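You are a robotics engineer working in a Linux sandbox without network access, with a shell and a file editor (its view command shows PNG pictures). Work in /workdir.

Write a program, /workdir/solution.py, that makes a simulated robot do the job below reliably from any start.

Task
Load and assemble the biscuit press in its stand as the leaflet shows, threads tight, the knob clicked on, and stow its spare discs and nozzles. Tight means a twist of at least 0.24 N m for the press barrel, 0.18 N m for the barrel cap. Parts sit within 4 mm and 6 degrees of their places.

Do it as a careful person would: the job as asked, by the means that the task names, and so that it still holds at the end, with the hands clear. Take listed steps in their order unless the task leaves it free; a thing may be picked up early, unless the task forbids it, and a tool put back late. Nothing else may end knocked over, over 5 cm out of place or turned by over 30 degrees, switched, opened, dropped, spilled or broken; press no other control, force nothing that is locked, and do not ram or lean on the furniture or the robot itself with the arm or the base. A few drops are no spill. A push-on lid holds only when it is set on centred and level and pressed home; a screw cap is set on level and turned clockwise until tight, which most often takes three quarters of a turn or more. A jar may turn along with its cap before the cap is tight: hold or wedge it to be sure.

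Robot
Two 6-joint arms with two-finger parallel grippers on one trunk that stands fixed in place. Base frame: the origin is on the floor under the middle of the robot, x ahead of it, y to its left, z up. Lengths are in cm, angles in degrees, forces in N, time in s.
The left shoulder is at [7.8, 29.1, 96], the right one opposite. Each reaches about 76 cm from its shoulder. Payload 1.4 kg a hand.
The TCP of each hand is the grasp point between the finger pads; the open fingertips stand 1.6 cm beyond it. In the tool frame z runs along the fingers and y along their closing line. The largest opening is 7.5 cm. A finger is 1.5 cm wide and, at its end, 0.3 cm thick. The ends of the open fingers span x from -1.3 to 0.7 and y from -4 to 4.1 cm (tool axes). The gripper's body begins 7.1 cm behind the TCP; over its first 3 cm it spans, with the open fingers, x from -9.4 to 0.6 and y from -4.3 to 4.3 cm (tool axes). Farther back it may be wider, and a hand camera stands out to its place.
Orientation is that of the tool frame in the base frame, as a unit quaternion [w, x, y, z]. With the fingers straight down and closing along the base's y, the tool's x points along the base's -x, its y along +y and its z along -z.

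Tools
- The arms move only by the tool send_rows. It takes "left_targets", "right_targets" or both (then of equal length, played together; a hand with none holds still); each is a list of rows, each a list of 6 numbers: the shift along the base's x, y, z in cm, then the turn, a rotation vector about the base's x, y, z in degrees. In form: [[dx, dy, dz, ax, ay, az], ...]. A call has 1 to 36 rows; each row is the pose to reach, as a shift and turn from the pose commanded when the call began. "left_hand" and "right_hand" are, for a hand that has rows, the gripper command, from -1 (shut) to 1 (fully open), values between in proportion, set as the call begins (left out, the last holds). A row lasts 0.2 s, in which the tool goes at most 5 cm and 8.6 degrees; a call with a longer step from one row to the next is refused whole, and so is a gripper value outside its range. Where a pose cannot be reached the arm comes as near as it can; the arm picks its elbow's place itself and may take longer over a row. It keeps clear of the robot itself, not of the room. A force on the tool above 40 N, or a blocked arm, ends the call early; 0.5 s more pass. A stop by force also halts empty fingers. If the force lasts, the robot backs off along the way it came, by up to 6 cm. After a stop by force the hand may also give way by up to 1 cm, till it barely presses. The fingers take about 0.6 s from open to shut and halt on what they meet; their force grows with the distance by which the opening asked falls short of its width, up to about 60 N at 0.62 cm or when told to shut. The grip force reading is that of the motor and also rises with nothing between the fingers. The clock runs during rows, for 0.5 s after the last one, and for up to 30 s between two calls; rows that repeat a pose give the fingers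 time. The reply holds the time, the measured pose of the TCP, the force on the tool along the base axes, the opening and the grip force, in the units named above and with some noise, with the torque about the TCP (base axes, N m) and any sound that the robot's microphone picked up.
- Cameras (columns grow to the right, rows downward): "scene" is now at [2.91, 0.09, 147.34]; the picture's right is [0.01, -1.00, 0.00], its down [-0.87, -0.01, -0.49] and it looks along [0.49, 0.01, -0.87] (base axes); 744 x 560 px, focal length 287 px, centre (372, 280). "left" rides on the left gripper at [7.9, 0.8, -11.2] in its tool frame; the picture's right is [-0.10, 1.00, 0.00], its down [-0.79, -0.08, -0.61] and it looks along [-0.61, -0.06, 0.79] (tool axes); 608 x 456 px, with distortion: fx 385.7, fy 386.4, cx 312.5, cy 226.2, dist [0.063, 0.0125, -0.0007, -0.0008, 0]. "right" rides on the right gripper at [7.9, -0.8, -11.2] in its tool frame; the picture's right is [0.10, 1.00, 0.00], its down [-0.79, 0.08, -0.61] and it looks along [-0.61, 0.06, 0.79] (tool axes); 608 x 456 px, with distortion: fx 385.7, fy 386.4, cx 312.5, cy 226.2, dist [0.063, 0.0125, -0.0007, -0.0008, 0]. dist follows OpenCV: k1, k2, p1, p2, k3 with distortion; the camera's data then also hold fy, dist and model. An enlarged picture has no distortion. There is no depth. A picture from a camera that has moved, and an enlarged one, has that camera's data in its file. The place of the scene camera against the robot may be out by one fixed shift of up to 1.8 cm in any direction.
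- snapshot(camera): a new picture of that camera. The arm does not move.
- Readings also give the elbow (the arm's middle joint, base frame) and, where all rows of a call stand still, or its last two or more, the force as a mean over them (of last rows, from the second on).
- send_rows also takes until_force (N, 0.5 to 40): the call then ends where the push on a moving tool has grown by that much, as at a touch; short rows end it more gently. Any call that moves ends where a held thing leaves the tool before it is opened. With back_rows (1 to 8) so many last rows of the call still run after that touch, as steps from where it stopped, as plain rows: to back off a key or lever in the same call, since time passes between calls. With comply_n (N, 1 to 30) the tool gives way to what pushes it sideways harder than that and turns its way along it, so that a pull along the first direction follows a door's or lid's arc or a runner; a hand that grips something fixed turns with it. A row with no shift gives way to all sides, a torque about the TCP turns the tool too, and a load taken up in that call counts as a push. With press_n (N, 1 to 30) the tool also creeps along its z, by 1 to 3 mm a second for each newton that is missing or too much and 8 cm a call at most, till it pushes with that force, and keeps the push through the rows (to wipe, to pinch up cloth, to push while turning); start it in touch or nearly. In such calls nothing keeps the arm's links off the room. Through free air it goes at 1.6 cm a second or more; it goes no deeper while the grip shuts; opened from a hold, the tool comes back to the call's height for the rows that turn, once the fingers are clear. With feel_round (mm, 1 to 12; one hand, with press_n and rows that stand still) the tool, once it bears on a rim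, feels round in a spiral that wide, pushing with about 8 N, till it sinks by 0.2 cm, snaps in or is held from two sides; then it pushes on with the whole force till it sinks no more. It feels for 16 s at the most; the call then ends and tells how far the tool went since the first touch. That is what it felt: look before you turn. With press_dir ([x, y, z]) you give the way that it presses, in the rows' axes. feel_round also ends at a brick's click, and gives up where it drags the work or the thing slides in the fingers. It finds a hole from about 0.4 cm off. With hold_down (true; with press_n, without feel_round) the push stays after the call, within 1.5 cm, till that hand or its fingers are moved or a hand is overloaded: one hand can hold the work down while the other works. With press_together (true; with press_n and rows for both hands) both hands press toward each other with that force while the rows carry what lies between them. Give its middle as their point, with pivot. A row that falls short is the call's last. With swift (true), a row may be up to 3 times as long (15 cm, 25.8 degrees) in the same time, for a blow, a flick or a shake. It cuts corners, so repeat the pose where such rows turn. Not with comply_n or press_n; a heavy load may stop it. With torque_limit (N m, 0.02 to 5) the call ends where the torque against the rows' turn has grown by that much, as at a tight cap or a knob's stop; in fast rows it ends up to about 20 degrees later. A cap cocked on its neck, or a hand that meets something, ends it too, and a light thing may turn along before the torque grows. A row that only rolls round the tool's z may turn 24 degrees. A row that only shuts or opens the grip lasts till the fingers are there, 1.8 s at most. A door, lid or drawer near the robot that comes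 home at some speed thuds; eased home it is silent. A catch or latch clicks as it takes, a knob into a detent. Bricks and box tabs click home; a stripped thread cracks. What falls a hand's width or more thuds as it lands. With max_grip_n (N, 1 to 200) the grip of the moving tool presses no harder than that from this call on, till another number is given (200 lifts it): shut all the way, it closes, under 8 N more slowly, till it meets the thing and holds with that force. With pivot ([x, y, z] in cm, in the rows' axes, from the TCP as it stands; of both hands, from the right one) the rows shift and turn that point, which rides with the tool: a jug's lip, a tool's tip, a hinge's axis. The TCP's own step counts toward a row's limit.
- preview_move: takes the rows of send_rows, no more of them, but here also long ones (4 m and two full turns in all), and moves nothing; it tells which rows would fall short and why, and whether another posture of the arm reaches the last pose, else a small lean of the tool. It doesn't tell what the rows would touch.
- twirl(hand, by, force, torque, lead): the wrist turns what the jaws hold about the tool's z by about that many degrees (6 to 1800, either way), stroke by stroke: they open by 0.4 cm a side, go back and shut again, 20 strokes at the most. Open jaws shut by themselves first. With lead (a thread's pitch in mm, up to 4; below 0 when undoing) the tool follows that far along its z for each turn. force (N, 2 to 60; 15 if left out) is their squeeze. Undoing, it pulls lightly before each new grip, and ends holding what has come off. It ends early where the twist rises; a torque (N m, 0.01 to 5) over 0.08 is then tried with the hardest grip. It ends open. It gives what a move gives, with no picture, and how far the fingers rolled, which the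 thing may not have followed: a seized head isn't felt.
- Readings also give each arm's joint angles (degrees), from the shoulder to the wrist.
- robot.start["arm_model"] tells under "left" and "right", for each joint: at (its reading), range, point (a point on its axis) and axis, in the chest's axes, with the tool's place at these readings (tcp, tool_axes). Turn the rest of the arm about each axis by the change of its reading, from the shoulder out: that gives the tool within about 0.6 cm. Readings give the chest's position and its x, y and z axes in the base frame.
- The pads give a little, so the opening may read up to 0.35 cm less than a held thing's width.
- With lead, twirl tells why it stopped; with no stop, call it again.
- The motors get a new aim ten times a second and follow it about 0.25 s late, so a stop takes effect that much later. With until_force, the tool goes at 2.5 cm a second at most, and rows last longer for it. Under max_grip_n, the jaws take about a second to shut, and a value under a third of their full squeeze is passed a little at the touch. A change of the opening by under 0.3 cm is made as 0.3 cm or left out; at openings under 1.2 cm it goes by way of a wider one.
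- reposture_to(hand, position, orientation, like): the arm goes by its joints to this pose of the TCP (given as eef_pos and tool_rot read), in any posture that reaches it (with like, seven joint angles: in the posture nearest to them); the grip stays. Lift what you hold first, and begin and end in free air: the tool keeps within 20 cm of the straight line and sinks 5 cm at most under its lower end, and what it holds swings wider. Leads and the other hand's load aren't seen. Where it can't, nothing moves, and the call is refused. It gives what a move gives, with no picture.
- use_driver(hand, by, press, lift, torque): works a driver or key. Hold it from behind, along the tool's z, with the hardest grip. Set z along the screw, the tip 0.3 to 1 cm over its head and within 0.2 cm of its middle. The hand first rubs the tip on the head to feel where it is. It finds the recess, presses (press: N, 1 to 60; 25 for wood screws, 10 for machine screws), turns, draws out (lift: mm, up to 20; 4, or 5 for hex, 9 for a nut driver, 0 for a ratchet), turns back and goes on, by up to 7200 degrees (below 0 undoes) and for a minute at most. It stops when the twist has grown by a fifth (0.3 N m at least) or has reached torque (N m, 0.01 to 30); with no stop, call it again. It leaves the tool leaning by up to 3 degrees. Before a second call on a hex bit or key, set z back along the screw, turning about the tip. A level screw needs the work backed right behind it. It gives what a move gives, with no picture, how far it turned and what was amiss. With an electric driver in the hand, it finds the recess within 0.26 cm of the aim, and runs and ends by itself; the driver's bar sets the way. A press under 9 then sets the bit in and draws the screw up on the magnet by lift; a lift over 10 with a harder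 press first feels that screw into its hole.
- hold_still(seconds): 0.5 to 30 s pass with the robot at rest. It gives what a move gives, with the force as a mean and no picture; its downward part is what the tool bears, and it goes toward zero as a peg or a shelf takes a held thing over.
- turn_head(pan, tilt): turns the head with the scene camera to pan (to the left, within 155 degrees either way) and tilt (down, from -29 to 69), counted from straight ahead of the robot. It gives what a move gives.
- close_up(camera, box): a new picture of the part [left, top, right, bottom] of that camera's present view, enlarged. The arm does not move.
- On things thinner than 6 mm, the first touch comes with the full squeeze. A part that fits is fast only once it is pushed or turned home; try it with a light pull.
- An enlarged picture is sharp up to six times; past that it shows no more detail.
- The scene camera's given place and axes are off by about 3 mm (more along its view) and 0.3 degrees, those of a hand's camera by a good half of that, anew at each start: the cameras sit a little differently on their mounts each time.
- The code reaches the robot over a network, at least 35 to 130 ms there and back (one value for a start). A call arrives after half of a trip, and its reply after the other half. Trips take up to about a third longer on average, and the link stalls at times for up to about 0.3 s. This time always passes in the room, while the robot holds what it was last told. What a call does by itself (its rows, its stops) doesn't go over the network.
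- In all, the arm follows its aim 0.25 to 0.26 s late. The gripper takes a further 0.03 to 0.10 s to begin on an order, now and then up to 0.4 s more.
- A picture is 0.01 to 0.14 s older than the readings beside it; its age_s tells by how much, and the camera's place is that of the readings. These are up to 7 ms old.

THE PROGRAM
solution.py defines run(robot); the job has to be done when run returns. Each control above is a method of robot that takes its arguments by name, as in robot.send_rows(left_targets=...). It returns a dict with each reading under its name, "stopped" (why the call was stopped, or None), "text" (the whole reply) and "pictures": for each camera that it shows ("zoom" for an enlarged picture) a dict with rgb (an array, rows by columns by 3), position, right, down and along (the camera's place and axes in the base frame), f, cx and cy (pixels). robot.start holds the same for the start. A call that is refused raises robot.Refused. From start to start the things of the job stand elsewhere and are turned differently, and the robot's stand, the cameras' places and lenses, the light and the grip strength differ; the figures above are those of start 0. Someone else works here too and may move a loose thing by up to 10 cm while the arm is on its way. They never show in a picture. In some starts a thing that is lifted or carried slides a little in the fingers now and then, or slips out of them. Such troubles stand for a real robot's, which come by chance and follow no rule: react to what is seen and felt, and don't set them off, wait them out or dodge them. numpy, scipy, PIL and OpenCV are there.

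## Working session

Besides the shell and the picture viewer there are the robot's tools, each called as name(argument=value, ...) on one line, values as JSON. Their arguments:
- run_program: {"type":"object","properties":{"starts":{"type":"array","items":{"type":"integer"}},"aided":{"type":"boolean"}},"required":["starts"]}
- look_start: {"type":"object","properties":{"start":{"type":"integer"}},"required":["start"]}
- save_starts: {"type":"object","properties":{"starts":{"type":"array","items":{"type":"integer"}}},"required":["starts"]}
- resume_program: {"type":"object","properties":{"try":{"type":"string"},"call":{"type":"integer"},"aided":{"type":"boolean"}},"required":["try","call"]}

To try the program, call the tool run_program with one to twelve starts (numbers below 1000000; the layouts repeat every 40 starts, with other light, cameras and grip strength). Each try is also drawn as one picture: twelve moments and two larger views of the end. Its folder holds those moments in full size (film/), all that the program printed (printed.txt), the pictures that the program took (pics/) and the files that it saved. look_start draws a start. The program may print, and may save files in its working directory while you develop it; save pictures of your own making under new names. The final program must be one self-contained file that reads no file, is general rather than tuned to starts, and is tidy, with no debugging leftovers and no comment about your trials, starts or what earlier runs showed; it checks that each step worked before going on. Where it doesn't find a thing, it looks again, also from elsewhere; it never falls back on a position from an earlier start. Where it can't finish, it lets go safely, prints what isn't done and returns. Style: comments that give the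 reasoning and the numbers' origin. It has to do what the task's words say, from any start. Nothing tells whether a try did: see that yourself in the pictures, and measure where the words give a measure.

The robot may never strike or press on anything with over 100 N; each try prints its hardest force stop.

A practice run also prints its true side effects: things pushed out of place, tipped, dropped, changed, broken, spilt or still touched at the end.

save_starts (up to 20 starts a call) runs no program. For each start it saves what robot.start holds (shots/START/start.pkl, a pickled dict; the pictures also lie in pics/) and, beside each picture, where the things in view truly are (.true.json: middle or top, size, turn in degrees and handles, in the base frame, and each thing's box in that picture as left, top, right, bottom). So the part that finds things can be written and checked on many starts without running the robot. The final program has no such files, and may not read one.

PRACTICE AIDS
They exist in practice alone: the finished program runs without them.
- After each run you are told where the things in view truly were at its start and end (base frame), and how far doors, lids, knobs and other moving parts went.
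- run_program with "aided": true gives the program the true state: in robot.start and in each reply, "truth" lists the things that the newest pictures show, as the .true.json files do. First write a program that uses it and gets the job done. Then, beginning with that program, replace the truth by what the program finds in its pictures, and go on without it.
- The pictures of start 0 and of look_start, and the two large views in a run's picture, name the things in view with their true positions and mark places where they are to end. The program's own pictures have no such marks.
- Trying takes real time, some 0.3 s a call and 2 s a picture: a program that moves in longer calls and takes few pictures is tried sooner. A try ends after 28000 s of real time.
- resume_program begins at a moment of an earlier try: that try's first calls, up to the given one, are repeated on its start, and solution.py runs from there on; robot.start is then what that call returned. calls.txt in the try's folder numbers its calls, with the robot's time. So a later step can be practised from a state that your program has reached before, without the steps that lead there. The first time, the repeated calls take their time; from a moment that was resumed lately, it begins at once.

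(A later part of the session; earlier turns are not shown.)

```bash
cd /workdir && cat src/f_plan* src/g_survey*
```

```text
# ---------------------------------------------------------------------------
# Planning: how to hold a part, and how to get there without touching anything.
# ---------------------------------------------------------------------------

# Balls (x, y, z, radius) that cover the hand in the tool frame, with a margin on all but the fingers.
FINGER_BALLS = np.array([(0.55, 0.14, 1.45, 0.16), (-0.6, 0.14, 1.45, 0.16), (0.45, 0.2, 0.6, 0.25), (-1.2, 0.2, 0.6, 0.25),
                         (0.35, 0.3, -0.6, 0.35), (-2.0, 0.3, -0.6, 0.35), (0.1, 0.7, -2.4, 0.7), (-2.8, 0.6, -2.4, 0.7),
                         (-0.3, 1.1, -4.8, 1.1), (-2.4, 1.0, -4.8, 1.1), (-4.5, 0.9, -4.8, 1.1)])
HAND_BALLS = np.array([(x, y, -8.9, 2.6) for x in (-7.7, -4.4, -1.1) for y in (-2.8, 0, 2.8)]
                      + [(x, y, -7.4, 1.0) for x in (-9.2, 0.4) for y in (-4.2, 4.2)]
                      + [(-4.4, 0, -13, 4.5), (-4.4, 0, -18, 5.0), (8.7, 0, -12.3, 3.4), (5.2, 0, -13, 1.8), (2, 0, -13.3, 1.8)])
# The room that the robot keeps round the hand against its own body, as preview_move shows it.
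GUARD_BALLS = np.array([(-1, 0, -6, 9.3), (-4.1, 0, -11.3, 11.6), (8.3, 0, -12, 4.8)])
LEAN = 0.5      # the leaflets lean back by this much for each cm of height


def hand_balls(opening):
    fingers = FINGER_BALLS + (0, opening / 2, 0, 0)
    return np.vstack([fingers, fingers * (1, -1, 1, 1), HAND_BALLS])


def load_balls(part, hold):
    """Balls round the corners of a part that sits at pose hold in the tool frame."""
    corners = np.vstack([solid.corners[::2] for solid in part.solids] + [Z * part.height / 2])
    return np.c_[apply(hold, corners), np.full(len(corners), 0.05)]


def gaps_to(body, centres, radii):
    """How far each ball is from a body; only roughly if that is more than 3 cm."""
    local = apply(inv(body.pose), centres)
    gaps = norm(np.maximum(np.maximum(body.corners.min(0) - local, local - body.corners.max(0)), 0), axis=1) - radii
    near = np.flatnonzero(gaps < 3)
    if len(near):
        exact = np.min([(local[near] @ s.planes[:, :3].T - s.planes[:, 3]).max(1) for s in body.solids], axis=0)
        gaps[near] = np.maximum(exact - radii[near], np.where(gaps[near] > -radii[near], gaps[near], -np.inf))
    return gaps


class Room:
    """Everything a hand has to keep clear of."""
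    CELL, CORNER, SHAPE = 0.5, np.array([5.0, -75.0]), (190, 320)       # a map of the table top

    def __init__(self, parts):
        self.parts, self.table = parts, None
        self.backdrop = np.full(self.SHAPE, 50.0)       # distance to the foot of the leaflets and the wall
        self.bare = np.zeros(self.SHAPE)                # distance to the nearest spot that is not bare table

    def look_up(self, chart, xy):
        cells = ((xy - self.CORNER) / self.CELL + 0.5).astype(int)
        return chart[np.clip(cells[..., 0], 0, self.SHAPE[0] - 1), np.clip(cells[..., 1], 0, self.SHAPE[1] - 1)]

    def bodies(self, *left_out):
        return [p for p in self.parts.values() if p.pose is not None and not p.held and p not in left_out]

    def clearance(self, arm, q, balls, bodies):
        """The least gap between the arm, at each set of joint angles, and the room."""
        elbow, wrist, _ = arm.chain(q + arm.error[:6])
        links = np.stack([wrist + share * (elbow - wrist) for share in (0, 0.3, 0.6)], 1) + arm.error[6:9]
        centres = np.concatenate([apply(arm.tool(q), balls[:, :3]), links], 1).reshape(-1, 3)
        radii = np.tile(np.r_[balls[:, 3], 5.5, 5, 5], len(q))
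        height = centres[:, 2] - self.table
        gaps = np.minimum(height, self.look_up(self.backdrop, centres[:, :2] - np.outer(LEAN * height, (1, 0)))) - radii
        for body in bodies:
            gaps = np.minimum(gaps, gaps_to(body, centres, radii))
        gaps = gaps.reshape(len(q), -1).min(1)
        # The robot refuses rows that come near its own mounting plate, and judges that by its readings.
        own = apply(arm.chain(q)[2], GUARD_BALLS[:, :3]) - arm.base
        to_plate = np.hypot(np.maximum(own[..., 0] - 8, 0), own[..., 2] + 10)
        to_turret = np.hypot(np.maximum(norm(own[..., :2], axis=-1) - 5, 0), np.maximum(np.abs(own[..., 2] + 5) - 2, 0))
        return np.minimum(gaps, (np.minimum(to_plate, to_turret) - GUARD_BALLS[:, 3]).min(1) * 3)

    def cost(self, arm, poses, balls, bodies, margin=0.6):
        """How awkward each tool pose is: inf if out of reach or colliding, else from 0 up."""
        q = arm.solve(poses.reshape(-1, 4, 4))
        slack = np.nan_to_num(np.minimum(q - LOWEST, HIGHEST - q), nan=-1.0)
        slack[:, 2] -= 22       # near full stretch the elbow has to turn far for the smallest move
        cost, fine = np.full(len(q), np.inf), slack.min(1) > 3
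        if fine.any():
            gap = self.clearance(arm, q[fine], balls, bodies)
            low = apply(poses.reshape(-1, 4, 4)[fine], HAND_BALLS[:, :3])[..., 2] - HAND_BALLS[:, 3] - self.table
            cost[fine] = (np.where(gap > 0, 0, np.inf) + (np.clip(1 - gap / margin, 0, 1)) ** 2
                          + np.clip(1 - low.min(1) / 4, 0, 1) * 2      # things of other jobs are up to 4 cm high
                          + (np.clip(1 - slack[fine] / (15, 15, 30, 12, 15, 15), 0, 1) ** 2).sum(1) * 2)
        return cost.reshape(poses.shape[:-2])

    def route(self, arm, goal, balls, bodies):
        """Joint angles that lead to goal clear of the room: straight, or over one or two points higher up."""
        start, scale = arm.joints, np.array([1, 1, 0.8, 0.5, 0.4, 0.25])
        at_ends = self.clearance(arm, np.array([start, goal]), balls, bodies)

        def passable(points):
            q = np.vstack([np.linspace(a, b, int(np.abs((b - a) * scale).max() / 1.5) + 2) for a, b in zip(points, points[1:])])
            way = np.r_[0, np.cumsum(norm(np.diff(arm.chain(q)[2][:, :3, 3], axis=0), axis=1))]
            needed = np.minimum(1.5, np.minimum(at_ends[0] + 0.25 * way, at_ends[1] + 0.25 * (way[-1] - way)) - 0.2)
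            return (self.clearance(arm, q, balls, bodies) > needed).all()

        if passable([start, goal]):
            return [goal]
        random = np.random.default_rng(0)
        for size in (0.5, 1, 2):
            shares = random.uniform(-0.1, 1.1, (60, 1)).clip(0, 1)
            vias = start + shares * (goal - start) + size * random.normal((0, -10, -2, 4, 0, 0), (7, 8, 10, 12, 8, 14), (60, 6))
            vias = np.vstack([vias] + [arm.solve(lifted(arm.tool(q), size * h)) for q in (start, goal) for h in (4, 7, 10)])
            vias = vias[((vias > LOWEST + (2, 2, 22, 2, 2, 2)) & (vias < HIGHEST - 2)).all(1)]
            vias = vias[self.clearance(arm, vias, balls, bodies) > 1.5] if len(vias) else vias
            firsts = [v for v in vias if passable([start, v, v])]
            options = [[v] for v in firsts] + [[v, w] for v in firsts[-12:] for w in vias[-12:]]
            options.sort(key=lambda o: norm(np.diff([start, *o, goal], axis=0) * scale, axis=1).sum() + 10 * len(o))
            for option in options:
                if passable([start, *option, goal]):
                    return [*option, goal]
        return None


def rim_grips(part, tilts):
    """Tool poses in a part's frame that close across its axis, tilted about the closing line from
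    straight down its axis. Returns them with a cost that prefers deep and upright grips."""
    grips, costs = [], []
    for share in (1, 0.6, 0.3) if part.reach > 0.5 else (1,):
        R = about(2, 90) @ about(1, np.asarray(tilts, float)) @ DOWN        # closing along x, across the ring's flats
        grips.append(pose(Z * part.grip + R @ (Z * part.reach * share - TIP), R))
        costs.append(3 * (1 - share) + (np.asarray(tilts) / 22.0) ** 2)
    return np.concatenate(grips), np.concatenate(costs)


def face_grips():
    """Tool poses in a disc's frame that pinch it by its faces, the tips 0.3 cm short of its centre."""
    R = np.array([about(1, -90) @ about(2, turn) for turn in (90, -90)])
    return pose(Z * 0.2 - R @ (TIP + 0.3 * Z), R), np.zeros(2)


def likenesses(part):
    """The turns after which a part is the same: about its axis and, if it is two-sided, end over end."""
    spins = upright((0, 0, 0), np.arange(0, 360, part.period or 10))
    return np.concatenate([spins, spins @ pose(Z * part.height, about(0, 180))]) if part.two_sided else spins

# ---------------------------------------------------------------------------
# Finding things: the head camera maps the table, the hand cameras look closely.
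# ---------------------------------------------------------------------------

FOUND = 0.42            # a fit with a lower score shows something else
TRACKED = 0.22          # the same for a fit that begins close to where the thing has to be
USUAL_TABLE = 73.0      # only where the search begins: the stand's apparent size gives the true height


def lying(shift, turn=10.0, lean=0.3):
    """Covariance of a thing on a level top: free to slide and turn, not to rise."""
    return spread((shift, shift, 0.03 + 0.02 * lean), (lean, lean, turn))


def neighbours(picture, body, bodies):
    """Those bodies that may hide this one in the picture or border on it."""
    def cone(b):
        to_middle = apply(b.pose, b.corners.mean(0)) - picture.pose[:3, 3]
        return to_middle, np.degrees(norm(np.ptp(b.corners, axis=0)) / 2 / norm(to_middle))
    direction, width = cone(body)
    return [b for b in bodies if b is not body and (b.held or angle(cone(b)[0], direction) < width + cone(b)[1] + 4)]


def covered_by(picture, bodies, margin):
    """Mask of the pixels that show these bodies, grown by margin pixels."""
    mask = np.zeros(picture.size[::-1], np.uint8)
    for body in bodies:
        for solid in body.solids:
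            corners = apply(inv(picture.pose) @ body.pose, solid.corners)
            if corners[:, 2].max() > 1:
                cv2.fillConvexPoly(mask, cv2.convexHull(picture.project(corners).clip(-3000, 3000).astype(np.int32)), 1)
    return cv2.dilate(mask, np.ones((2 * margin + 1,) * 2, np.uint8)) > 0


def search(picture, part, rests, room, bodies, tries=4):
    """Fits of a part in each of its resting poses at the spots of its colour."""
    columns, rows = np.meshgrid(*[np.arange(0, n, 4) for n in picture.size])
    grid = np.stack([columns, rows], -1)
    ground = picture.at_height(grid, room.table + 0.7 * part.mark).reshape(*rows.shape, 3)
    taken = covered_by(picture, [b for b in bodies if b.held or b.colour == part.colour or part.colour == "steel"], 3)
    free = (room.look_up(room.backdrop, ground[..., :2]) > 0) & ~taken[rows, columns]
    size = min(part.radius, 4.5) * picture.focal[0] / 4 / np.median(norm(ground - picture.pose[:3, 3], axis=2))
    heat = picture.likeness(part.colour)
    if part.colour == "steel":      # it mirrors the table, so only its edges amid bare table give it away
        amid = cv2.blur(picture.likeness("table"), (int(20 * size) + 1,) * 2)
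        heat = heat * np.clip(np.hypot(*np.gradient(picture.light)) * 25 - 0.4, 0, 1) * amid ** 2
    if part.colour == "white":
        heat = heat * np.clip(picture.light * 5 - 0.4, 0, 1)
    heat, fits = cv2.GaussianBlur(cv2.blur(heat, (4, 4))[rows, columns] * free, (0, 0), 0.75 * size), []
    for _ in range(tries):
        peak = np.unravel_index(heat.argmax(), heat.shape)
        if heat[peak] < 0.02:
            break
        heat[norm(grid - grid[peak], axis=2) < 4 * 1.8 * size] = 0
        trials = []
        for rest in rests:
            level = abs(rest[2, 2]) > 0.999
            spot = picture.at_height(grid[peak], room.table + apply(rest, Z * part.mark)[2])[0]
            for yaw in np.arange(0, max(part.period, 1) if level else 360, 10 if level else 15):
                body = Body(part.solids, upright((*spot[:2], room.table), yaw) @ rest)
                trials.append(Fit(picture, body, lying(3, 10, 0.3 if level else 3), neighbours(picture, body, bodies))
                              .slide(min(0.6 * part.radius, 2.2) + 0.6))
        fits += [fit.refine() for fit in sorted(trials, key=lambda f: -f.score)[:3] if fit.score > 0.2]
    return fits


def merit(fit):
    """How surely a fit shows a part: well borne out, wholly in view, and amid bare table."""
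    in_view = fit.framed ** 2 * min(fit.seen / (2 * np.ptp(fit.body.corners, axis=0).max()), 1)
    return fit.score * in_view * min(0.4 + fit.colour_share(-1), 1)


def chart_table(room, picture, bodies):
    """Marks from an overview where the table is bare, and where it ends at a leaflet or the wall."""
    cells = np.stack(np.meshgrid(*map(np.arange, room.SHAPE), indexing="ij"), -1) * room.CELL + room.CORNER
    pixels = picture.pixel(np.c_[cells.reshape(-1, 2), np.full(cells[..., 0].size, room.table)]).reshape(cells.shape)
    top = ((norm(picture.hue, axis=2) < 0.1) & (picture.light > -0.7)).astype(np.float32)
    top = cv2.morphologyEx((sample(top, pixels) > 0.5).astype(np.uint8), cv2.MORPH_OPEN, np.ones((3, 5), np.uint8))
    top |= sample(covered_by(picture, bodies, 4).astype(np.float32), pixels) > 0.5
    top = cv2.morphologyEx(top, cv2.MORPH_CLOSE, np.ones((7, 7), np.uint8))
    _, labels, stats, _ = cv2.connectedComponentsWithStats(top)
    top = labels == 1 + stats[1:, cv2.CC_STAT_AREA].argmax()
    in_front = np.maximum.accumulate(top[::-1], axis=0)[::-1] | ~top.any(0)
    room.bare = distance_transform_edt(top) * room.CELL
    room.backdrop = distance_transform_edt(in_front, (0.89, 1)) * room.CELL
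```

```bash
cd /workdir && cat src/h_world* src/i_handle*
```

```text
class World:
    """What is known of the room, and the looks and free moves that keep it up to date."""

    def __init__(self, robot):
        self.link, self.parts = Link(robot), make_parts()
        self.arms = [Arm(self.link, name) for name in ("left", "right")]
        self.room, self.stand, self.hues = Room(self.parts), self.parts["stand"], {}

    def picture(self, camera, box=None):
        if box is None:
            shot = self.link.call("snapshot", camera=camera)["pictures"][camera]
        else:
            shot = self.link.call("close_up", camera=camera, box=[float(edge) for edge in box])["pictures"]["zoom"]
        picture = Picture(shot, self.hues.get(camera))
        self.hues.setdefault(camera, picture.table_hue)
        return picture

    # -- the head camera --

    def enlarged(self, centre, half):
        """The head camera's close-up of the table within half (cm, along x and y) of a point."""
        view = self.overview
        corners = view.pixel([(centre[0] + i * half[0], centre[1] + j * half[1], self.room.table) for i in (-1, 1) for j in (-1, 1)])
        size = np.minimum(max(np.ptp(corners, axis=0) / (4, 3)) * np.array([4, 3]), view.size)
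        low = np.clip((corners.min(0) + corners.max(0) - size) / 2, 0, view.size - size)
        return self.picture("scene", [*low, *(low + size)])

    def tiles(self):
        """Close-ups of all that the arms can reach: 15 to 75 cm ahead and some 50 cm to either side."""
        return [self.enlarged((x, y), (21, 31)) for x in (33, 58) for y in (-20, 26)]

    def spot(self, pictures, part, rests, others=()):
        """Searches pictures for a part. Returns the best fit if that is good enough to take its pose from."""
        bodies = self.room.bodies(part) + list(others)
        best = max((fit for picture in pictures for fit in search(picture, part, rests, self.room, bodies)), key=merit, default=None)
        if best and merit(best) > FOUND:
            part.pose = best.pose
            return best
        return None

    def spot_discs(self, picture):
        """The discs start on the drying block: one flat on its pedestal, two on edge in its slots."""
        rack = self.parts["drying block"]
        places = [pose((*PEDESTAL, 2.2))] + [on_edge(*slot, 1.2) for slot in BLOCK_SLOTS]
        discs = [part for part in self.parts.values() if part.name.endswith("disc")]

        def fits(turn):
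            turned_rack = Body(rack.solids, rack.pose @ upright((0, 0, 0), turn))
            return turned_rack.pose, [max((Fit(picture, Body(disc.solids, turned_rack.pose @ place), lying(0.4, 2, 2), [turned_rack])
                                           .slide(0.8).refine() for place in places), key=lambda f: f.score) for disc in discs]

        rack.pose, found = max(fits(0), fits(180), key=lambda option: sum(fit.score for fit in option[1]))
        for disc, fit in zip(discs, found):
            disc.pose = fit.pose if fit.score > FOUND else None

    def spot_missing(self, pictures, others=()):
        """Searches for all things not yet found, lying as they are laid out for the job."""
        for part in self.parts.values():
            if part.pose is None and part.laid_out is not None:
                fit = self.spot(pictures, part, [part.laid_out], others)
                if fit and part.name == "drying block":
                    self.spot_discs(fit.picture)
                if fit and part.name == "dough":
                    self.parts["saucer"].pose = part.pose @ inv(part.laid_out)

    def survey(self):
        """Finds the table and the parts with the head camera, the arms swung out of its way."""
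        room = self.room
        for arm in self.arms:
            arm.follow(np.linspace(arm.joints, PARKED, 4)[1:])
        self.link.call("turn_head", pan=0, tilt=58)
        self.overview, room.table = self.picture("scene"), USUAL_TABLE
        chart_table(room, self.overview, [])
        tiles = self.tiles()
        fit = self.spot(tiles, self.stand, [pose()])
        if not fit:
            raise Failure("the stand is not in sight")
        fit = Fit(fit.picture, self.stand, spread(3, (0.2, 0.2, 3)), []).refine()
        self.stand.pose, room.table = upright(fit.pose[:3, 3], heading(fit.pose[:3, 0])), fit.pose[2, 3]
        self.spot_missing(tiles)
        chart_table(room, self.overview, room.bodies())

    # -- free moves --

    def balls(self, arm):
        hand = hand_balls(arm.opening)
        return np.vstack([hand, load_balls(arm.load, arm.hold)]) if arm.load else hand

    def go(self, arm, q):
        path = None if np.isnan(q).any() else self.room.route(arm, q, self.balls(arm), self.room.bodies())
        if path is None:
            raise Failure(f"no clear way for the {arm.name} arm")
        arm.follow(path)

    def park(self, arm):
        if np.abs(arm.joints - PARKED).max() > 3:
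            self.go(arm, PARKED)

    def bring(self, arm, T):
        """Takes a hand to T, the other arm out of the way first."""
        self.park(self.arms[arm is self.arms[0]])
        self.go(arm, arm.solve(T))

    # -- the hand cameras --

    def in_view(self, arm):
        """All that a hand's camera may see, its own fingers and their load included."""
        if arm.load:
            arm.load.pose = arm.tool() @ arm.hold
        hand = Body(finger_solids(arm.opening), arm.tool(), held=True)
        return self.room.bodies() + [hand] + [arm.load] * bool(arm.load)

    def sight(self, arm, picture, part, covariance, reach):
        """Fits a part that stands in the room, and corrects both its pose and the arm's errors by that."""
        expected = arm.camera()
        picture.pose = expected[0]
        fit = Fit(picture, part, covariance, neighbours(picture, part, self.in_view(arm)), expected[1]).slide(reach).refine()
        if fit.score < TRACKED or fit.seen < min(2 * part.radius, 8):
            return False
        arm.learn(expected, fit.camera, fit.camera_covariance)
        picture.pose = arm.tool() @ arm.mount
        part.pose = picture.pose @ inv(fit.camera) @ fit.pose
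        return True

    def sight_stand(self, arm, picture, shift=0.1, reach=1.0):
        found = self.sight(arm, picture, self.stand, spread((shift, shift, 0.01), (0.01, 0.01, 4 * shift)), reach)
        self.stand.pose = upright((*self.stand.pose[:2, 3], self.room.table), heading(self.stand.pose[:3, 0]))
        for part in self.parts.values():
            if part.seat is not None:
                part.pose = self.stand.pose @ part.seat
        return found

    def sight_load(self, arm, picture):
        """Measures how the load sits in the hand. It can slide and pivot between the pads, but hardly across them."""
        picture.pose, axes = arm.tool() @ arm.mount, block_diag(*[arm.tool()[:3, :3]] * 2)
        others = neighbours(picture, arm.load, self.in_view(arm))
        fit = Fit(picture, arm.load, axes @ spread((0.3, 0.2, 0.15), (1, 3, 2)) @ axes.T, others).slide(0.6).refine()
        if fit.score > TRACKED:
            arm.hold, arm.load.pose = inv(arm.tool()) @ fit.pose, fit.pose
        return fit.score > TRACKED

    def sight_fingers(self, arm, picture):
        """The camera sits some 2 mm from its given place on the hand; the fingers in its picture show how."""
        picture.pose = arm.mount
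        fit = Fit(picture, Body(finger_solids(arm.opening), pose()), EXACT, [], arm.mount_doubt).slide(0.6).refine()
        if fit.score > FOUND:
            arm.mount, arm.mount_doubt = fit.camera, fit.camera_covariance + spread(0.02, 0.02)

    def viewpoints(self, arm, point, distance):
        """Tool poses from which the hand's camera has a point in its sights, and what each costs."""
        R = (about(2, np.arange(0, 360, 15))[:, None] @ about(1, np.array([-30, -15, 0, 15, 30])) @ DOWN).reshape(-1, 3, 3)
        sights = arm.mount[:3, 3] + distance * unit(np.array([-0.45, 0, 0.9]))      # between the fingers, ahead of their tips
        tools = pose(point - R @ sights, R)
        steep = angle_from_down(R @ unit(sights - arm.mount[:3, 3]))
        return tools, self.room.cost(arm, tools, hand_balls(FULL_OPENING), self.room.bodies(), 5) * 3 + ((steep - 25) / 20) ** 2

    def calibrate(self, arm):
        """Looks at the stand from two postures, which shows most of what the joint readings miss."""
        tools, costs = self.viewpoints(arm, self.stand.middle, 30)
        seen = 0
        for _ in range(5):
            best = costs.argmin()
            if np.isfinite(costs[best]) and seen < 2:
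                self.bring(arm, tools[best])
                picture = self.picture(arm.name)
                self.sight_fingers(arm, picture)
                seen += self.sight_stand(arm, picture, 0.02, 1.5 if seen else 6)
                costs = costs + np.array([4 * np.exp(-(norm(step_between(tools[best], T)[3:]) / 50) ** 2) for T in tools])
        arm.calibrated = seen > 0

# ---------------------------------------------------------------------------
# Handling: picking a part up, and setting it down or into its place.
# ---------------------------------------------------------------------------

HOVER = 4.0     # a hand stops this far above its work to look


class Grasp:
    """One way to move a part: the arm, the tool's pose in the part's frame, the opening that the part
    asks for, and the part's pose where it is let go."""

    def __init__(self, arm, grip, width, target, cost):
        self.arm, self.grip, self.width, self.target, self.cost = arm, grip, width, target, cost


class Handler(World):
    def grip_costs(self, arm, poses, grips, opening, rise, bodies):
        """What each grip costs on a part at each pose, there and on the way up from there."""
        tools, balls = poses[:, None] @ grips, hand_balls(opening)
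        costs = self.room.cost(arm, tools, balls, bodies)
        for height in (1.5, rise):
            fine = np.isfinite(costs)
            if fine.any():
                costs[fine] += 0.4 * self.room.cost(arm, lifted(tools[fine], height), balls, bodies)
        return costs

    def plan(self, part, source, targets, rise, tilt=45, by_faces=False, target_costs=0.0):
        """The best grasp that takes a part from the source pose to one of the targets, or None.
        The part's symmetry leaves the hand's direction free at either end, so each is chosen by itself."""
        grips, costs = face_grips() if by_faces else rim_grips(part, np.arange(-tilt, tilt + 1, 7.5))
        width, alike = part.height if by_faces else part.width, likenesses(part)
        sources, ends = source @ alike, (np.array(targets)[:, None] @ alike).reshape(-1, 4, 4)
        best, others = None, self.room.bodies(part)
        for arm in self.arms:
            take = self.grip_costs(arm, sources, grips, min(width + 2, FULL_OPENING), HOVER + 1, others + [Body(part.solids, source)])
            usable = np.isfinite(take).any(0)
            if not usable.any():
                continue
            put = self.grip_costs(arm, ends, grips[usable], width + 0.8, rise, others)
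            put += np.repeat(np.broadcast_to(target_costs, len(targets)), len(alike))[:, None]
            total = costs[usable] + take[:, usable].min(0) + put.min(0)
            k = total.argmin()
            if np.isfinite(total[k]) and (best is None or total[k] < best.cost):
                turn = alike[take[:, usable][:, k].argmin()]
                best = Grasp(arm, turn @ grips[usable][k], width, ends[put[:, k].argmin()] @ inv(turn), total[k])
        return best

    def free_spots(self, part):
        """Upright poses on bare table, well apart from each other and from all things."""
        room = self.room
        xy = np.stack(np.meshgrid(np.arange(24, 62, 2.0), np.arange(-36, 42, 2.0)), -1).reshape(-1, 2)
        points = np.c_[xy, np.full(len(xy), room.table + 0.3)]
        space = np.min([gaps_to(body, points, np.zeros(len(xy))) for body in room.bodies(part)] + [room.look_up(room.bare, xy)], axis=0)
        worth = np.minimum(space - part.radius, 5) - 0.06 * norm(xy - (part.middle + self.stand.middle)[:2] / 2, axis=1)
        worth[space < part.radius + 1.2] = -np.inf
        spots = []
        while len(spots) < 14 and np.isfinite(worth.max()):
            spots.append(pose((*xy[worth.argmax()], room.table)))
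            worth[norm(xy - spots[-1][:2, 3], axis=1) < 7] = -np.inf
        return spots

    def stage(self, part, target, rise):
        """Stands a part upright on a free spot from which a hand can take it on to the target."""
        spots = self.free_spots(part)
        onward = [self.plan(part, spot, [target], rise) for spot in spots]
        grasp = self.plan(part, part.pose, spots, HOVER, 75, target_costs=[g.cost if g else np.inf for g in onward])
        if grasp is None:
            raise Failure(f"no hand can take the {part.name} where it lies")
        arm = grasp.arm
        self.pick(part, grasp)
        self.bring(arm, lifted(grasp.target, 2) @ inv(arm.hold))
        if not self.sight_load(arm, self.picture(arm.name)):
            raise Failure(f"the {part.name} is not in the hand as it was")
        arm.settle(lifted(grasp.target, 0.8) @ inv(arm.hold), tolerance=(0.15, 0.4))
        self.lower(arm, lifted(grasp.target, -0.3))
        self.release(arm, grasp.width + 1.5, HOVER)
        part.pose = upright((*part.pose[:2, 3], self.room.table), heading(part.pose[:3, 0]))

    def sight_loose(self, arm, part, shift, reach):
        """Fits a part that stands free; whatever it stands on is taken to have moved with it."""
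        before = part.pose
        if not self.sight(arm, self.picture(arm.name), part, lying(shift, 8, 0.3 if part.tilt < 5 else 2), reach):
            return False
        return True

    def pick(self, part, grasp):
        arm = grasp.arm
        if not arm.calibrated:
            self.calibrate(arm)
        arm.set_fingers(min(grasp.width + 2, FULL_OPENING))
        if angle_from_down((part.pose @ grasp.grip @ arm.mount)[:3, 2]) > 55:       # too flat a view to measure by
            tools, costs = self.viewpoints(arm, part.middle, 24)
            self.bring(arm, tools[costs.argmin()])
            if not self.sight_loose(arm, part, 1.0, 2.5):
                raise Failure(f"the {part.name} is not where it was")
        self.bring(arm, lifted(part.pose @ grasp.grip, HOVER + 1))
        if not self.sight_loose(arm, part, 1.0, 2.5):
            raise Failure(f"the {part.name} is not where it was")
        arm.settle(lifted(part.pose @ grasp.grip, 2.5), tolerance=(0.15, 0.4))
        arm.line(part.pose @ grasp.grip, 0.6)
        self.sight_loose(arm, part, 0.3, 0.8)
        arm.settle(part.pose @ grasp.grip)
        arm.set_fingers(0, part.squeeze)
        if not -part.give < arm.opening - grasp.width < 0.3:
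            raise Failure(f"the fingers did not close on the {part.name}")
        # The pads centre the part between them.
        arm.hold = inv(arm.tool()) @ part.pose
        arm.hold[1, 3] -= apply(arm.hold, Z * part.grip)[1]
        arm.load, part.held, part.seat = part, True, None
        arm.line(lifted(arm.tool(), HOVER), 0.8)

    def release(self, arm, opening, rise):
        part = arm.load
        part.pose, part.held, arm.load = arm.tool() @ arm.hold, False, None
        arm.set_fingers(min(opening, FULL_OPENING), part.squeeze)
        arm.line(lifted(arm.tool(), rise), 0.8)

    def lower(self, arm, target, rim=0.0):
        """Lowers the load in short steps until it is at the pose target or bears on something, and returns
        the height that is left. Above a rim of the given height the wrist keeps it over the target's axis.
        Should it hang on that rim, it hops along a spiral: sliding would only drag the loose work along."""
        tool, foot = target @ inv(arm.hold), apply(arm.hold, np.zeros(3))
        hops, stuck, lowest = 0, 0, np.inf
        while True:
            height = apply(arm.tool(), foot)[2] - target[2, 3]
            stuck, lowest = (0, height) if height < lowest - 0.1 else (stuck + 1, lowest)
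            inside = height < rim - 0.6 or height < 0.3
            if height < 0.05 or stuck > 1 and (inside or rim < 0.5 or hops == 6):
                return height
            rise = -min(0.5 if inside else 0.3, height + 0.1)
            if stuck > 1:
                hops, lowest, rise = hops + 1, np.inf, 0.5
            wander = about(2, 137.5 * hops) @ X * 0.07 * np.sqrt(hops)      # spread evenly, like seeds in a sunflower
            if inside:
                arm.line(pose(wander + Z * (height + rise)) @ tool, 0.25, free=False)
            else:
                arm.follow([arm.by_wrist(arm.solve(lifted(arm.tool(), rise)), foot, target[:3, 3] + wander)], free=False)

    def aim(self, arm, seat, height, receiver):
        """Brings the load over its seat at a height, correcting by what the hand's camera sees of both.
        Returns the pose that it is to be lowered to."""
        part = arm.load
        hover = lifted(self.stand.pose @ seat, height + 1.5) @ inv(arm.hold)
        # A load hides the tip of the rod below it, so the first look is from beside the rod.
        aside = pose(unit(hover[:3, 0] * (-1, -1, 0)) * (part.radius + 1)) @ hover
        hidden = receiver and receiver.name == "plunger"
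        self.bring(arm, aside if hidden and np.isfinite(self.room.cost(arm, aside, self.balls(arm), self.room.bodies())) else hover)
        for look in range(4):
            picture = self.picture(arm.name)
            if not self.sight_stand(arm, picture):
                raise Failure("the stand is not where it was")
            if receiver:
                if self.sight(arm, picture, receiver, spread((0.05, 0.05, 0.03), (0.8, 0.8, 1) if hidden else 0.3), 0.4):
                    receiver.seat = inv(self.stand.pose) @ receiver.pose
                seat = pose(np.r_[apply(receiver.seat, Z * receiver.height)[:2], seat[2, 3]], seat[:3, :3])
            if not self.sight_load(arm, picture):
                raise Failure(f"the {part.name} is not in the hand as it was")
            target = self.stand.pose @ seat
            miss = part.pose[:3, 3] - lifted(target, height)[:3, 3]
            arm.settle(lifted(target, height) @ inv(arm.hold), apply(arm.hold, np.zeros(3)), (0.1, 0.3))
            if look and norm(miss) < 0.5:
                break
        return target
```

```bash
cd /workdir && cat src/j_job* && cat dev/dbg.py dev/exp11.py dev/exp13.py dev/log.sh
```

```text
# ---------------------------------------------------------------------------
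# The job.
# ---------------------------------------------------------------------------

PUSH = 12.0     # N. The loose stand turns along at 0.2 N m; pushed down like this it holds 0.7 N m.
STRIDE = 10.0   # degrees between two looks at the twist, which grows by 0.04 N m a degree once a thread is home


class Step:
    """One picture of the leaflet. seat: the part's place in the stand's frame; short: how far above that the
    hand ends its way down; entry: how much higher again the part is clear of what it goes into;
    twist: what a thread is tightened to, in N m."""

    def __init__(self, name, seat, short, entry, receiver=None, twist=0.0, click=False, rim=None):
        self.name, self.seat, self.short, self.entry = name, seat, short, entry
        self.receiver, self.twist, self.click, self.rim = receiver, twist, click, rim or entry


STEPS = [
    Step("ring", pose((*SOCKET, BOARD)), 0, 0.6),
    Step("red disc", pose((*SOCKET, 2.6)), 1.4, 0, "ring"),
    Step("barrel", pose((*SOCKET, 3.0)), 0.6, 0.2, "ring", twist=0.48),
    Step("dough", pose((*SOCKET, 3.0)), 6.5, 3.5, "barrel"),
    Step("plunger", pose((*SOCKET, 8.0)), 0, 5.0, "barrel"),
    Step("cap", pose((*SOCKET, 12.0)), 0.6, 4.6, "plunger", twist=0.36, rim=3.4),
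    Step("knob", pose((*SOCKET, 16.2)), 0.5, 0.5, "plunger", click=True),
    Step("blue disc", on_edge(*SLOTS[0], BOARD), 0, 1.6),
    Step("yellow disc", on_edge(*SLOTS[1], BOARD), 0, 1.6),
    Step("first nozzle", pose((*PEGS[0], BOARD)), 0, 1.2),
    Step("second nozzle", pose((*PEGS[1], BOARD)), 0, 1.2)]


def clockwise(T, degrees):
    return T @ upright((0, 0, 0), -np.asarray(degrees, float))


class Job(Handler):
    def turning_range(self, part, at):
        """The arm, the grip at the start of a stroke and the stroke's length with which a part is best turned."""
        grips, costs = rim_grips(part, np.arange(-30, 31, 7.5))
        turns, options = np.arange(0, 360, STRIDE), []
        for arm in self.arms:
            each = self.grip_costs(arm, clockwise(at, turns), grips, part.width + 1.2, HOVER, self.room.bodies(part))
            for count in range(3, 19):
                total = costs + np.mean([np.roll(each, -k, 0) for k in range(count + 1)], axis=0) + 30 / count
                first, grip = np.unravel_index(total.argmin(), total.shape)
                options.append((total.min(), arm, clockwise(pose(), turns[first]) @ grips[grip], count * STRIDE))
        cost, *choice = min(options, key=lambda option: option[0])
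        if not np.isfinite(cost):
            raise Failure(f"no hand has room to turn the {part.name}")
        return choice

    def stroke(self, arm, at, grip, length, twist, idle):
        """Turns what the hand grips by up to length degrees, pushing down. idle collects what the twist
        reads while the thread runs free. Returns the angle turned, and whether the twist was reached."""
        turned, felt = 0.0, 0.0
        while turned < length:
            further = turned + (STRIDE if felt < 0.12 else STRIDE / 4)
            arm.bear_down(arm.solve(clockwise(at, np.linspace(turned, further, 4)) @ grip), PUSH)
            turned, reading = further, arm.read("moment")[2]
            felt = reading - np.median(idle)
            if felt > twist:
                return turned, True
            if felt < 0.12:
                idle.append(reading)
        return turned, False

    def screw(self, step, part):
        """Turns a part that sits on its thread until it is tight, taking a new grip for each stroke."""
        def place():
            return self.stand.pose @ lifted(step.seat, step.short / 2)
        arm, grip, length = self.turning_range(part, place())
        if not arm.calibrated:
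            self.calibrate(arm)
        arm.set_fingers(part.width + 1.2)
        self.bring(arm, lifted(place() @ grip, HOVER))
        self.sight_stand(arm, self.picture(arm.name))
        arm.settle(lifted(place() @ grip, 2), tolerance=(0.15, 0.4))
        arm.line(place() @ grip, 0.6)
        total, idle, tight = 0.0, [0.07], False
        while not tight:
            if total > 1800:
                raise Failure(f"the {part.name} does not take its thread")
            if total:
                arm.follow(arm.solve(clockwise(place(), np.arange(length - STRIDE, -1, -STRIDE)) @ grip))
            self.sight_stand(arm, self.picture(arm.name))
            arm.settle(place() @ grip, tolerance=(0.06, 0.2))
            arm.set_fingers(0, 45)
            turned, tight = self.stroke(arm, place(), grip, length, step.twist, idle)
            total += turned
            arm.play([arm.rest(arm.joints)] * 2)
            arm.set_fingers(part.width + 1.2, 45)
        arm.line(lifted(arm.tool(), HOVER), 0.8)
        return arm

    def click_on(self, arm):
        """Pushes harder and harder until the click is heard."""
        q = arm.joints
        for force in range(6, 37, 4):
            if "click" in arm.bear_down([q, q], force)["text"]:
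                break
        arm.play([arm.rest(arm.joints)] * 2)

    def take(self, step, part):
        """Picks a part up in a grip that suits its place, if need be after standing it on a better spot."""
        def plan():
            target = self.stand.pose @ lifted(step.seat, step.short + 0.4 * (step.entry == 0))
            return target, self.plan(part, part.pose, [target], step.entry + HOVER, by_faces=step.seat[2, 2] < 0.5)
        target, grasp = plan()
        if grasp is None or part.name == "barrel" and part.tilt > 30:
            self.stage(part, target, step.entry + HOVER)
            target, grasp = plan()
        if grasp is None:
            raise Failure(f"no hand can take the {part.name} to its place")
        self.pick(part, grasp)
        return grasp, inv(target) @ grasp.target

    def put(self, step):
        part = self.parts[step.name]
        grasp, turn = self.take(step, part)
        arm, goal = grasp.arm, lifted(step.seat, step.short) @ turn
        target = self.aim(arm, goal, step.entry + 0.7, self.parts.get(step.receiver))
        if self.lower(arm, target, step.rim) > 0.5:
            raise Failure(f"the {part.name} does not go in")
        if not step.entry:
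            arm.settle(target @ inv(arm.hold), apply(arm.hold, np.zeros(3)), (0.04, 0.4))
        if step.click:
            self.click_on(arm)
        self.release(arm, grasp.width + 0.8, HOVER)
        part.seat = step.seat @ turn
        part.pose = self.stand.pose @ part.seat
        if step.twist:
            arm = self.screw(step, part)
        self.check(arm, step, part)

    def check(self, arm, step, part):
        picture = self.picture(arm.name)
        self.sight_stand(arm, picture)
        self.sight(arm, picture, part, spread(0.2, 2), 0.5)

# ---- development wrappers ----
import pickle,time,os,traceback,sys,glob
exec(open('/workdir/dev/draw.py').read())
np.set_printoptions(precision=2,suppress=True,linewidth=200)
LOGF=open('dbg.txt','w'); CALLS=[0]; W=[None]; FITS=[]
def dbg(*a): print(f'[{CALLS[0]}]',*a,file=LOGF,flush=True)
_call=Link.call
def call(self,control,**k):
    r=_call(self,control,**k)
    if control!='preview_move': CALLS[0]+=1
    if r.get('stopped') or 'sound' in r.get('text','').lower() or 'hear' in r.get('text','').lower(): dbg('TEXT',control,r.get('stopped'),[l for l in r['text'].split('\n') if not l.startswith(('left_','right_','chest','head','t:'))])
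    return r
Link.call=call
def wrapfit(name):
    f=getattr(World,name)
    def g(self,arm,picture,*a,**k):
        del FITS[:]; n=0; r=f(self,arm,picture,*a,**k)
        ft=max(FITS[n:],key=lambda x:x.score) if FITS[n:] else None
        if ft is not None:
            dbg(' ',name,getattr(ft.body,'name','?'),r,f'sc {ft.score:.2f} seen {ft.seen:.0f} cam',ft.state[:6],'body',ft.state[6:])
            if name!='sight_fingers':
                cv2.imwrite(f'ov/{CALLS[0]:04d}.png',np.asarray(picture.shot['rgb'])[...,::-1])
                pickle.dump(dict(shot={k:v for k,v in picture.shot.items() if k!='rgb'},hue=self.hues[arm.name],start=ft.start,prior=ft.prior,state=ft.state,score=ft.score,name=ft.body.name,held=ft.body.held,opening=arm.opening,
                    others=[(getattr(b,'name','hand'),b.pose,b.held) for b in ft.others]),open(f"ov/{CALLS[0]:04d}_{len(picture.__dict__.get('dbgfits',[]))}.pkl",'wb'))
            picture.__dict__.setdefault('dbgfits',[]).append(ft)
            cv2.imwrite(f'ov/{CALLS[0]:04d}_{arm.name[0]}.jpg',overlay(picture.dbgfits,1.5,crop=False)[...,::-1])
        del FITS[:]
        return r
    setattr(World,name,g)
os.makedirs('ov',exist_ok=True)
_refine=Fit.refine
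def refine(self):
    _refine(self); FITS.append(self); del FITS[:-40]; return self
Fit.refine=refine
wrapfit('sight'); wrapfit('sight_fingers'); wrapfit('sight_load')
VERB=[False]
_follow=Arm.follow
def follow(self,path,*a,**k):
    r=_follow(self,path,*a,**k)
    if VERB[0]: dbg('   follow at',(self.tool()@self.hold)[:3,3] if self.load else '','miss',step_between(self.tool(),self.tool(path[-1])),'F',self.read('contact_force'))
    return r
Arm.follow=follow
_settle=Arm.settle
def settle(self,T,point=TIP,*a,**k):
    c=CALLS[0]; _settle(self,T,point,*a,**k); dbg('  settle',CALLS[0]-c,'calls, miss',apply(T,point)-apply(self.tool(),point),step_between(self.tool(),T)[3:])
Arm.settle=settle
_sf=Arm.set_fingers
def sf(self,o,*a,**k):
    _sf(self,o,*a,**k); dbg('  fingers',o,'->',self.opening,self.read('finger_force'))
Arm.set_fingers=sf
def save(w,tag):
    st=dict(calls=CALLS[0],hues=w.hues,room={k:v for k,v in w.room.__dict__.items() if k!='parts'},overview=(w.overview.shot,w.overview.table_hue),
        parts={n:{k:v for k,v in p.__dict__.items() if k in('pose','seat','held')} for n,p in w.parts.items()},
        arms=[{k:(v.name if k=='load' and v else v) for k,v in a.__dict__.items() if k!='link'} for a in w.arms],
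        extra={k:v for k,v in w.__dict__.items() if isinstance(v,(int,float,set,bool,np.ndarray))})
    pickle.dump(st,open(f'state_{CALLS[0]}.pkl','wb')); dbg('SAVED',tag)
def restore(cls,robot,path):
    st=pickle.load(open(path,'rb'))
    pics=robot.start.get('pictures',{})
    for n in('left','right'): pics.setdefault(n,st['overview'][0])
    robot.start['pictures']=pics
    for k,v in (('chest position',[0.02,-0.02,96.0]),): robot.start.setdefault(k,v)
    w=cls(robot); w.hues=st['hues']; w.room.__dict__.update(st['room']); w.overview=Picture(*st['overview']); CALLS[0]=st['calls']; w.__dict__.update(st['extra'])
    for n,d in st['parts'].items(): w.parts[n].__dict__.update(d)
    for a,d in zip(w.arms,st['arms']):
        a.__dict__.update(d); a.load=w.parts[d['load']] if d['load'] else None
    return w

def begin(cls,robot):
    if robot.start['t']>0:
        path=open('/workdir/dev/resume.txt').read().strip(); return restore(cls,robot,glob.glob('/workdir/runs/'+path)[0])
    w=cls(robot); w.survey(); dbg({n:(p.middle.round(1).tolist() if p.pose is not None else None) for n,p in w.parts.items()}); save(w,'survey'); return w
def tr(r,names):
    return ' '.join(f"{t['name'][-6:]}{t['centre']}y{t['yaw']:.0f}t{t['tilt']}" for t in r.get('truth',[]) if any(n in t['name'] for n in names))
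def wraplog(cls,name,verb=False,show=lambda r:r):
    f=getattr(cls,name)
    def g(self,*a,**k):
        old=VERB[0]; VERB[0]=verb or old; t=time.process_time()
        try: r=f(self,*a,**k)
        finally: VERB[0]=old
        dbg(name,show(r),f'{time.process_time()-t:.1f}s'); return r
    setattr(cls,name,g)
wraplog(Handler,'lower',True); wraplog(Job,'stroke'); wraplog(Job,'turning_range',show=lambda r:(r[0].name,angle(r[1][:3,2],-Z),r[2]))
wraplog(Job,'take',show=lambda r:(r[0].arm.name,round(r[0].cost,1),'tilt',angle((r[0].target@r[0].grip)[:3,2],-Z).round()))
_bd=Arm.bear_down
def bd(self,path,force):
    r=_bd(self,path,force); dbg('   bear',force,'z',self.tool()[2,3].round(2),'lag',(path[-1]-self.joints)[5].round(2),'F',self.read('contact_force'),'M',self.read('moment')); return r
Arm.bear_down=bd
def run(robot):
    w=begin(Job,robot)
    try:
        for step in STEPS:
            p=w.parts[step.name]
            if p.seat is None:
                w.put(step); dbg('SEAT',step.name,p.seat[:3,3],p.tilt,tr(w.link.reading,[step.name.split()[-1]])); save(w,step.name)
    except Exception: dbg(traceback.format_exc())
def run(robot):
    w=begin(Job,robot); P=w.parts
    try:
        for s in STEPS[:5]: P[s.name].seat=s.seat; P[s.name].pose=w.stand.pose@s.seat
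        step=STEPS[5]; p=P['cap']; w.put(step); dbg('SEAT',step.name,(inv(w.stand.pose)@p.pose)[:3,3],p.tilt,tr(w.link.reading,['cap','plunger','roll'])); save(w,step.name)
        step=STEPS[6]; part=P['knob']; grasp,turn=w.take(step,part)
        arm, goal = grasp.arm, lifted(step.seat, step.short) @ turn
        target = w.aim(arm, goal, step.entry + 0.7, P['plunger']); w.target=target; save(w,'aimed knob')
        w.lower(arm,lifted(target,-0.4),0); r=w.link.call('snapshot',camera=arm.name); dbg(tr(r,['cap','plunger','roll'])); save(w,'lowered knob')
    except Exception: dbg(traceback.format_exc())
def run(robot):
    w=begin(Job,robot); P=w.parts; arm=w.arms[0]
    try:
        dbg(w.lower(arm,lifted(w.target,-1.5),0)); r=w.link.call('snapshot',camera=arm.name); dbg(tr(r,['plunger','roll']))
        q=arm.joints
        for f in (2,4,6,8,10,12,14,16,18,20,24,28):
            r=arm.bear_down([q,q],f); t=r['text']; r=w.link.call('snapshot',camera=arm.name); dbg(tr(r,['plunger','roll']))
            if 'click' in t: break
        arm.play([arm.rest(arm.joints)]*2); w.release(arm,4.6,4); r=w.link.call('snapshot',camera=arm.name); dbg(tr(r,['plunger','roll']))
    except Exception: dbg(traceback.format_exc())
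#!/bin/bash
# log.sh RUN [from to] : brief or full dbg log
f=$(ls -d /workdir/runs/$(printf %03d $1)_*${S:+start$S} | head -1)/dbg.txt
if [ -z "$2" ]; then grep -v -e '   bear' -e 'follow at' -e '  sight' -e '  settle' -e '  fingers' -e '^  File' -e '^    ' -e SAVED $f | sed 's/np.float64//g' | cut -c1-220
else awk -F'[][]' -v a=$2 -v b=$3 '($2>=a&&$2<=b)' $f | sed 's/np.float64//g; s/  */ /g' | cut -c1-200; fi
```

```bash
cd /workdir && ls view dev shots pics | head -120; ls runs | tail -8; cat runs/027*/dbg.txt | cut -c1-260; cat runs/027*/printed.txt | head
```

```text
dev:
an1.py
an10.py
an11.py
an12.py
an13.py
an14.py
an15.py
an16.py
an17.py
an18.py
an19.py
an2.pkl
an2.py
an20.py
an21.py
an3.py
an4.pkl
an4.py
an5.py
an6.py
an7.pkl
an7.py
an8.py
an9.py
base0.py
dbg.py
draw.py
exp1.py
exp10.py
exp11.py
exp12.py
exp13.py
exp2.py
exp3.py
exp4.py
exp5.py
exp6.py
exp7.py
exp8.py
exp9.py
kin0.py
lib.py
log.sh
mk.sh
models0.py
mont.py
ov.py
resume.txt

pics:

shots:
0
1
10
11
12
13
14
15
16
17
18
19
2
20
21
22
23
24
25
26
27
28
29
3
30
31
32
33
34
35
36
37
38
39
4
5
6
7
8
9

view:
m.png
020_start9
021_start9
022_start9
023_start9
024_start9
025_start9
026_start9
027_start9
[652]    follow at [44.6   3.47 89.77] miss [-0.11  0.15 -0.1   0.24  0.42  0.1 ] F [ 1.3 -0.7  1.4]
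[653]    follow at [44.63  3.54 89.55] miss [-0.15  0.07 -0.12  0.41  0.26 -0.09] F [ 1.4 -1.8  1.5]
[654]    follow at [44.63  3.39 89.38] miss [-0.14  0.21 -0.14  0.64  0.34  0.02] F [-1.4  1.   1.8]
[655]    follow at [44.61  3.36 89.39] miss [-0.13  0.23 -0.37  0.7   0.25  0.02] F [-0.2 -0.2  1.1]
[656]    follow at [44.62  3.4  89.29] miss [-0.14  0.2  -0.27  0.61  0.3   0.02] F [ 3.8 -1.8  3.1]
[656] lower 0.41775172812425865 0.0s
[656] 0.41775172812425865
[657] h roll[43.5, 3.9, 78.2]y67t0 lunger[43.5, 3.7, 84.9]y-126t1 r knob[43.5, 3.7, 89.9]y150t2
[658]    bear 2 z 91.99 lag 0.0 F [ 3.3 -1.6  4. ] M [0.03 0.04 0.  ]
[659] h roll[43.5, 3.9, 78.1]y67t0 lunger[43.5, 3.8, 84.9]y-126t1 r knob[43.5, 3.7, 89.9]y150t2
[660]    bear 4 z 91.85 lag 0.0 F [ 3.6 -1.1  5.7] M [ 0.01  0.06 -0.01]
[661] h roll[43.5, 3.9, 78.1]y67t0 lunger[43.5, 3.8, 84.8]y-126t1 r knob[43.4, 3.7, 89.8]y150t2
[662]    bear 6 z 91.71 lag 0.0 F [ 2.6 -0.9  5.4] M [-0.05  0.    0.02]
[663] h roll[43.5, 3.9, 78.1]y67t0 lunger[43.5, 3.8, 84.8]y-126t1 r knob[43.4, 3.7, 89.7]y150t1
[664]    bear 8 z 91.67 lag 0.0 F [ 2.9 -2.   6. ] M [-0.09  0.05 -0.03]
[665] h roll[43.5, 3.9, 78.1]y67t0 lunger[43.4, 3.8, 84.7]y-126t1 r knob[43.4, 3.7, 89.7]y150t1
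[666]    bear 10 z 91.61 lag 0.0 F [0.9 0.1 7.5] M [-0.07  0.06  0.02]
[667] h roll[43.5, 3.9, 78.0]y67t0 lunger[43.4, 3.8, 84.7]y-126t1 r knob[43.4, 3.7, 89.7]y150t1
[668]    bear 12 z 91.52 lag 0.0 F [-0.4 -0.4  8. ] M [-0.08  0.08  0.01]
[669] h roll[43.5, 3.9, 78.0]y67t0 lunger[43.4, 3.8, 84.6]y-126t1 r knob[43.4, 3.8, 89.6]y150t1
[670]    bear 14 z 91.38 lag 0.0 F [ 0.4 -1.5  8.6] M [-0.06  0.09  0.01]
[671] h roll[43.5, 3.9, 77.9]y67t0 lunger[43.4, 3.8, 84.5]y-126t1 r knob[43.4, 3.8, 89.5]y150t1
[672]    bear 16 z 91.2 lag 0.0 F [ 1.1 -1.1 10.5] M [-0.11  0.07  0.01]
[673] h roll[43.5, 3.9, 77.9]y67t0 lunger[43.5, 3.9, 84.4]y-126t0 r knob[43.4, 3.9, 89.3]y150t1
[674]    bear 18 z 90.77 lag 0.1 F [-1.3 -0.1 10.8] M [-0.13  0.07  0.05]
[675] h roll[43.5, 3.9, 77.7]y67t0 lunger[43.5, 3.9, 84.0]y-126t0 r knob[43.4, 3.9, 89.0]y150t1
[676]    bear 20 z 90.59 lag 0.1 F [ 0.9 -0.1 13.1] M [-0.1   0.05  0.  ]
[677] h roll[43.5, 3.9, 77.6]y67t0 lunger[43.5, 3.9, 83.9]y-126t0 r knob[43.4, 3.9, 88.8]y150t1
[678]    bear 24 z 90.23 lag 0.0 F [ 1.6 -0.8 16.3] M [-0.06  0.05  0.02]
[679] h roll[43.5, 3.9, 77.5]y67t0 lunger[43.5, 3.9, 83.6]y-126t0 r knob[43.4, 3.9, 88.5]y150t0
[680] TEXT send_rows None ["left joints allow a turn about the tool's z of: [230.0, -10.0]", 'heard: snap']
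[680]    bear 28 z 90.46 lag 0.0 F [ 0.3  1.7 24.9] M [-0.04  0.    0.03]
[681] h roll[43.5, 3.9, 77.8]y67t0 lunger[43.5, 3.8, 84.3]y-126t0 r knob[43.6, 3.8, 89.2]y150t0
[683]   fingers 4.6 -> 4.55 0.1
[685] h roll[43.5, 3.9, 77.9]y67t0 lunger[43.5, 3.8, 84.4]y-126t0 r knob[43.5, 3.8, 89.3]y150t0
```

View /workdir/start0/pics/000_scene.png

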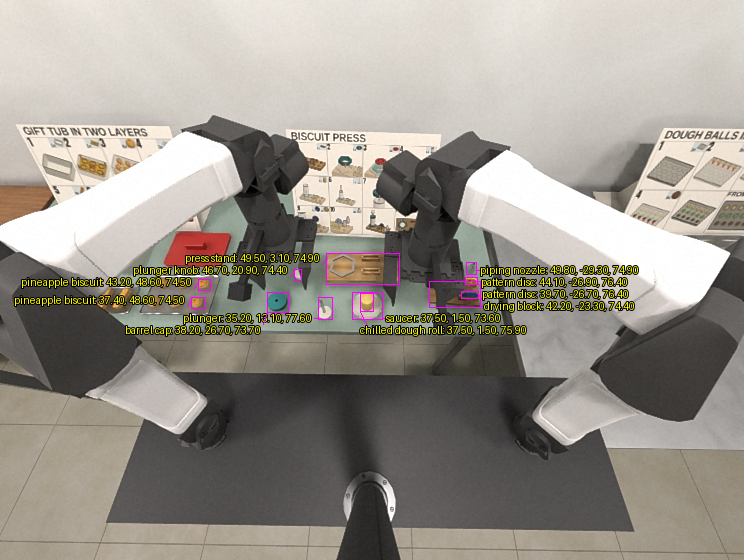

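```bash
cd /workdir && ls runs/001*/ runs/001*/pics runs/002*/pics | head -60; ls runs
```

```text
003_start1
004_start0
005_start9
006_start9
007_start9
008_start0
008_start1
008_start2
008_start3
009_start9
010_start9
011_start9
012_start9
013_start9
014_start9
015_start9
016_start9
017_start9
018_start9
019_start9
020_start9
021_start9
022_start9
023_start9
024_start9
025_start9
026_start9
027_start9ls: cannot access 'runs/001*/': No such file or directory
ls: cannot access 'runs/001*/pics': No such file or directory
ls: cannot access 'runs/002*/pics': No such file or directory
```

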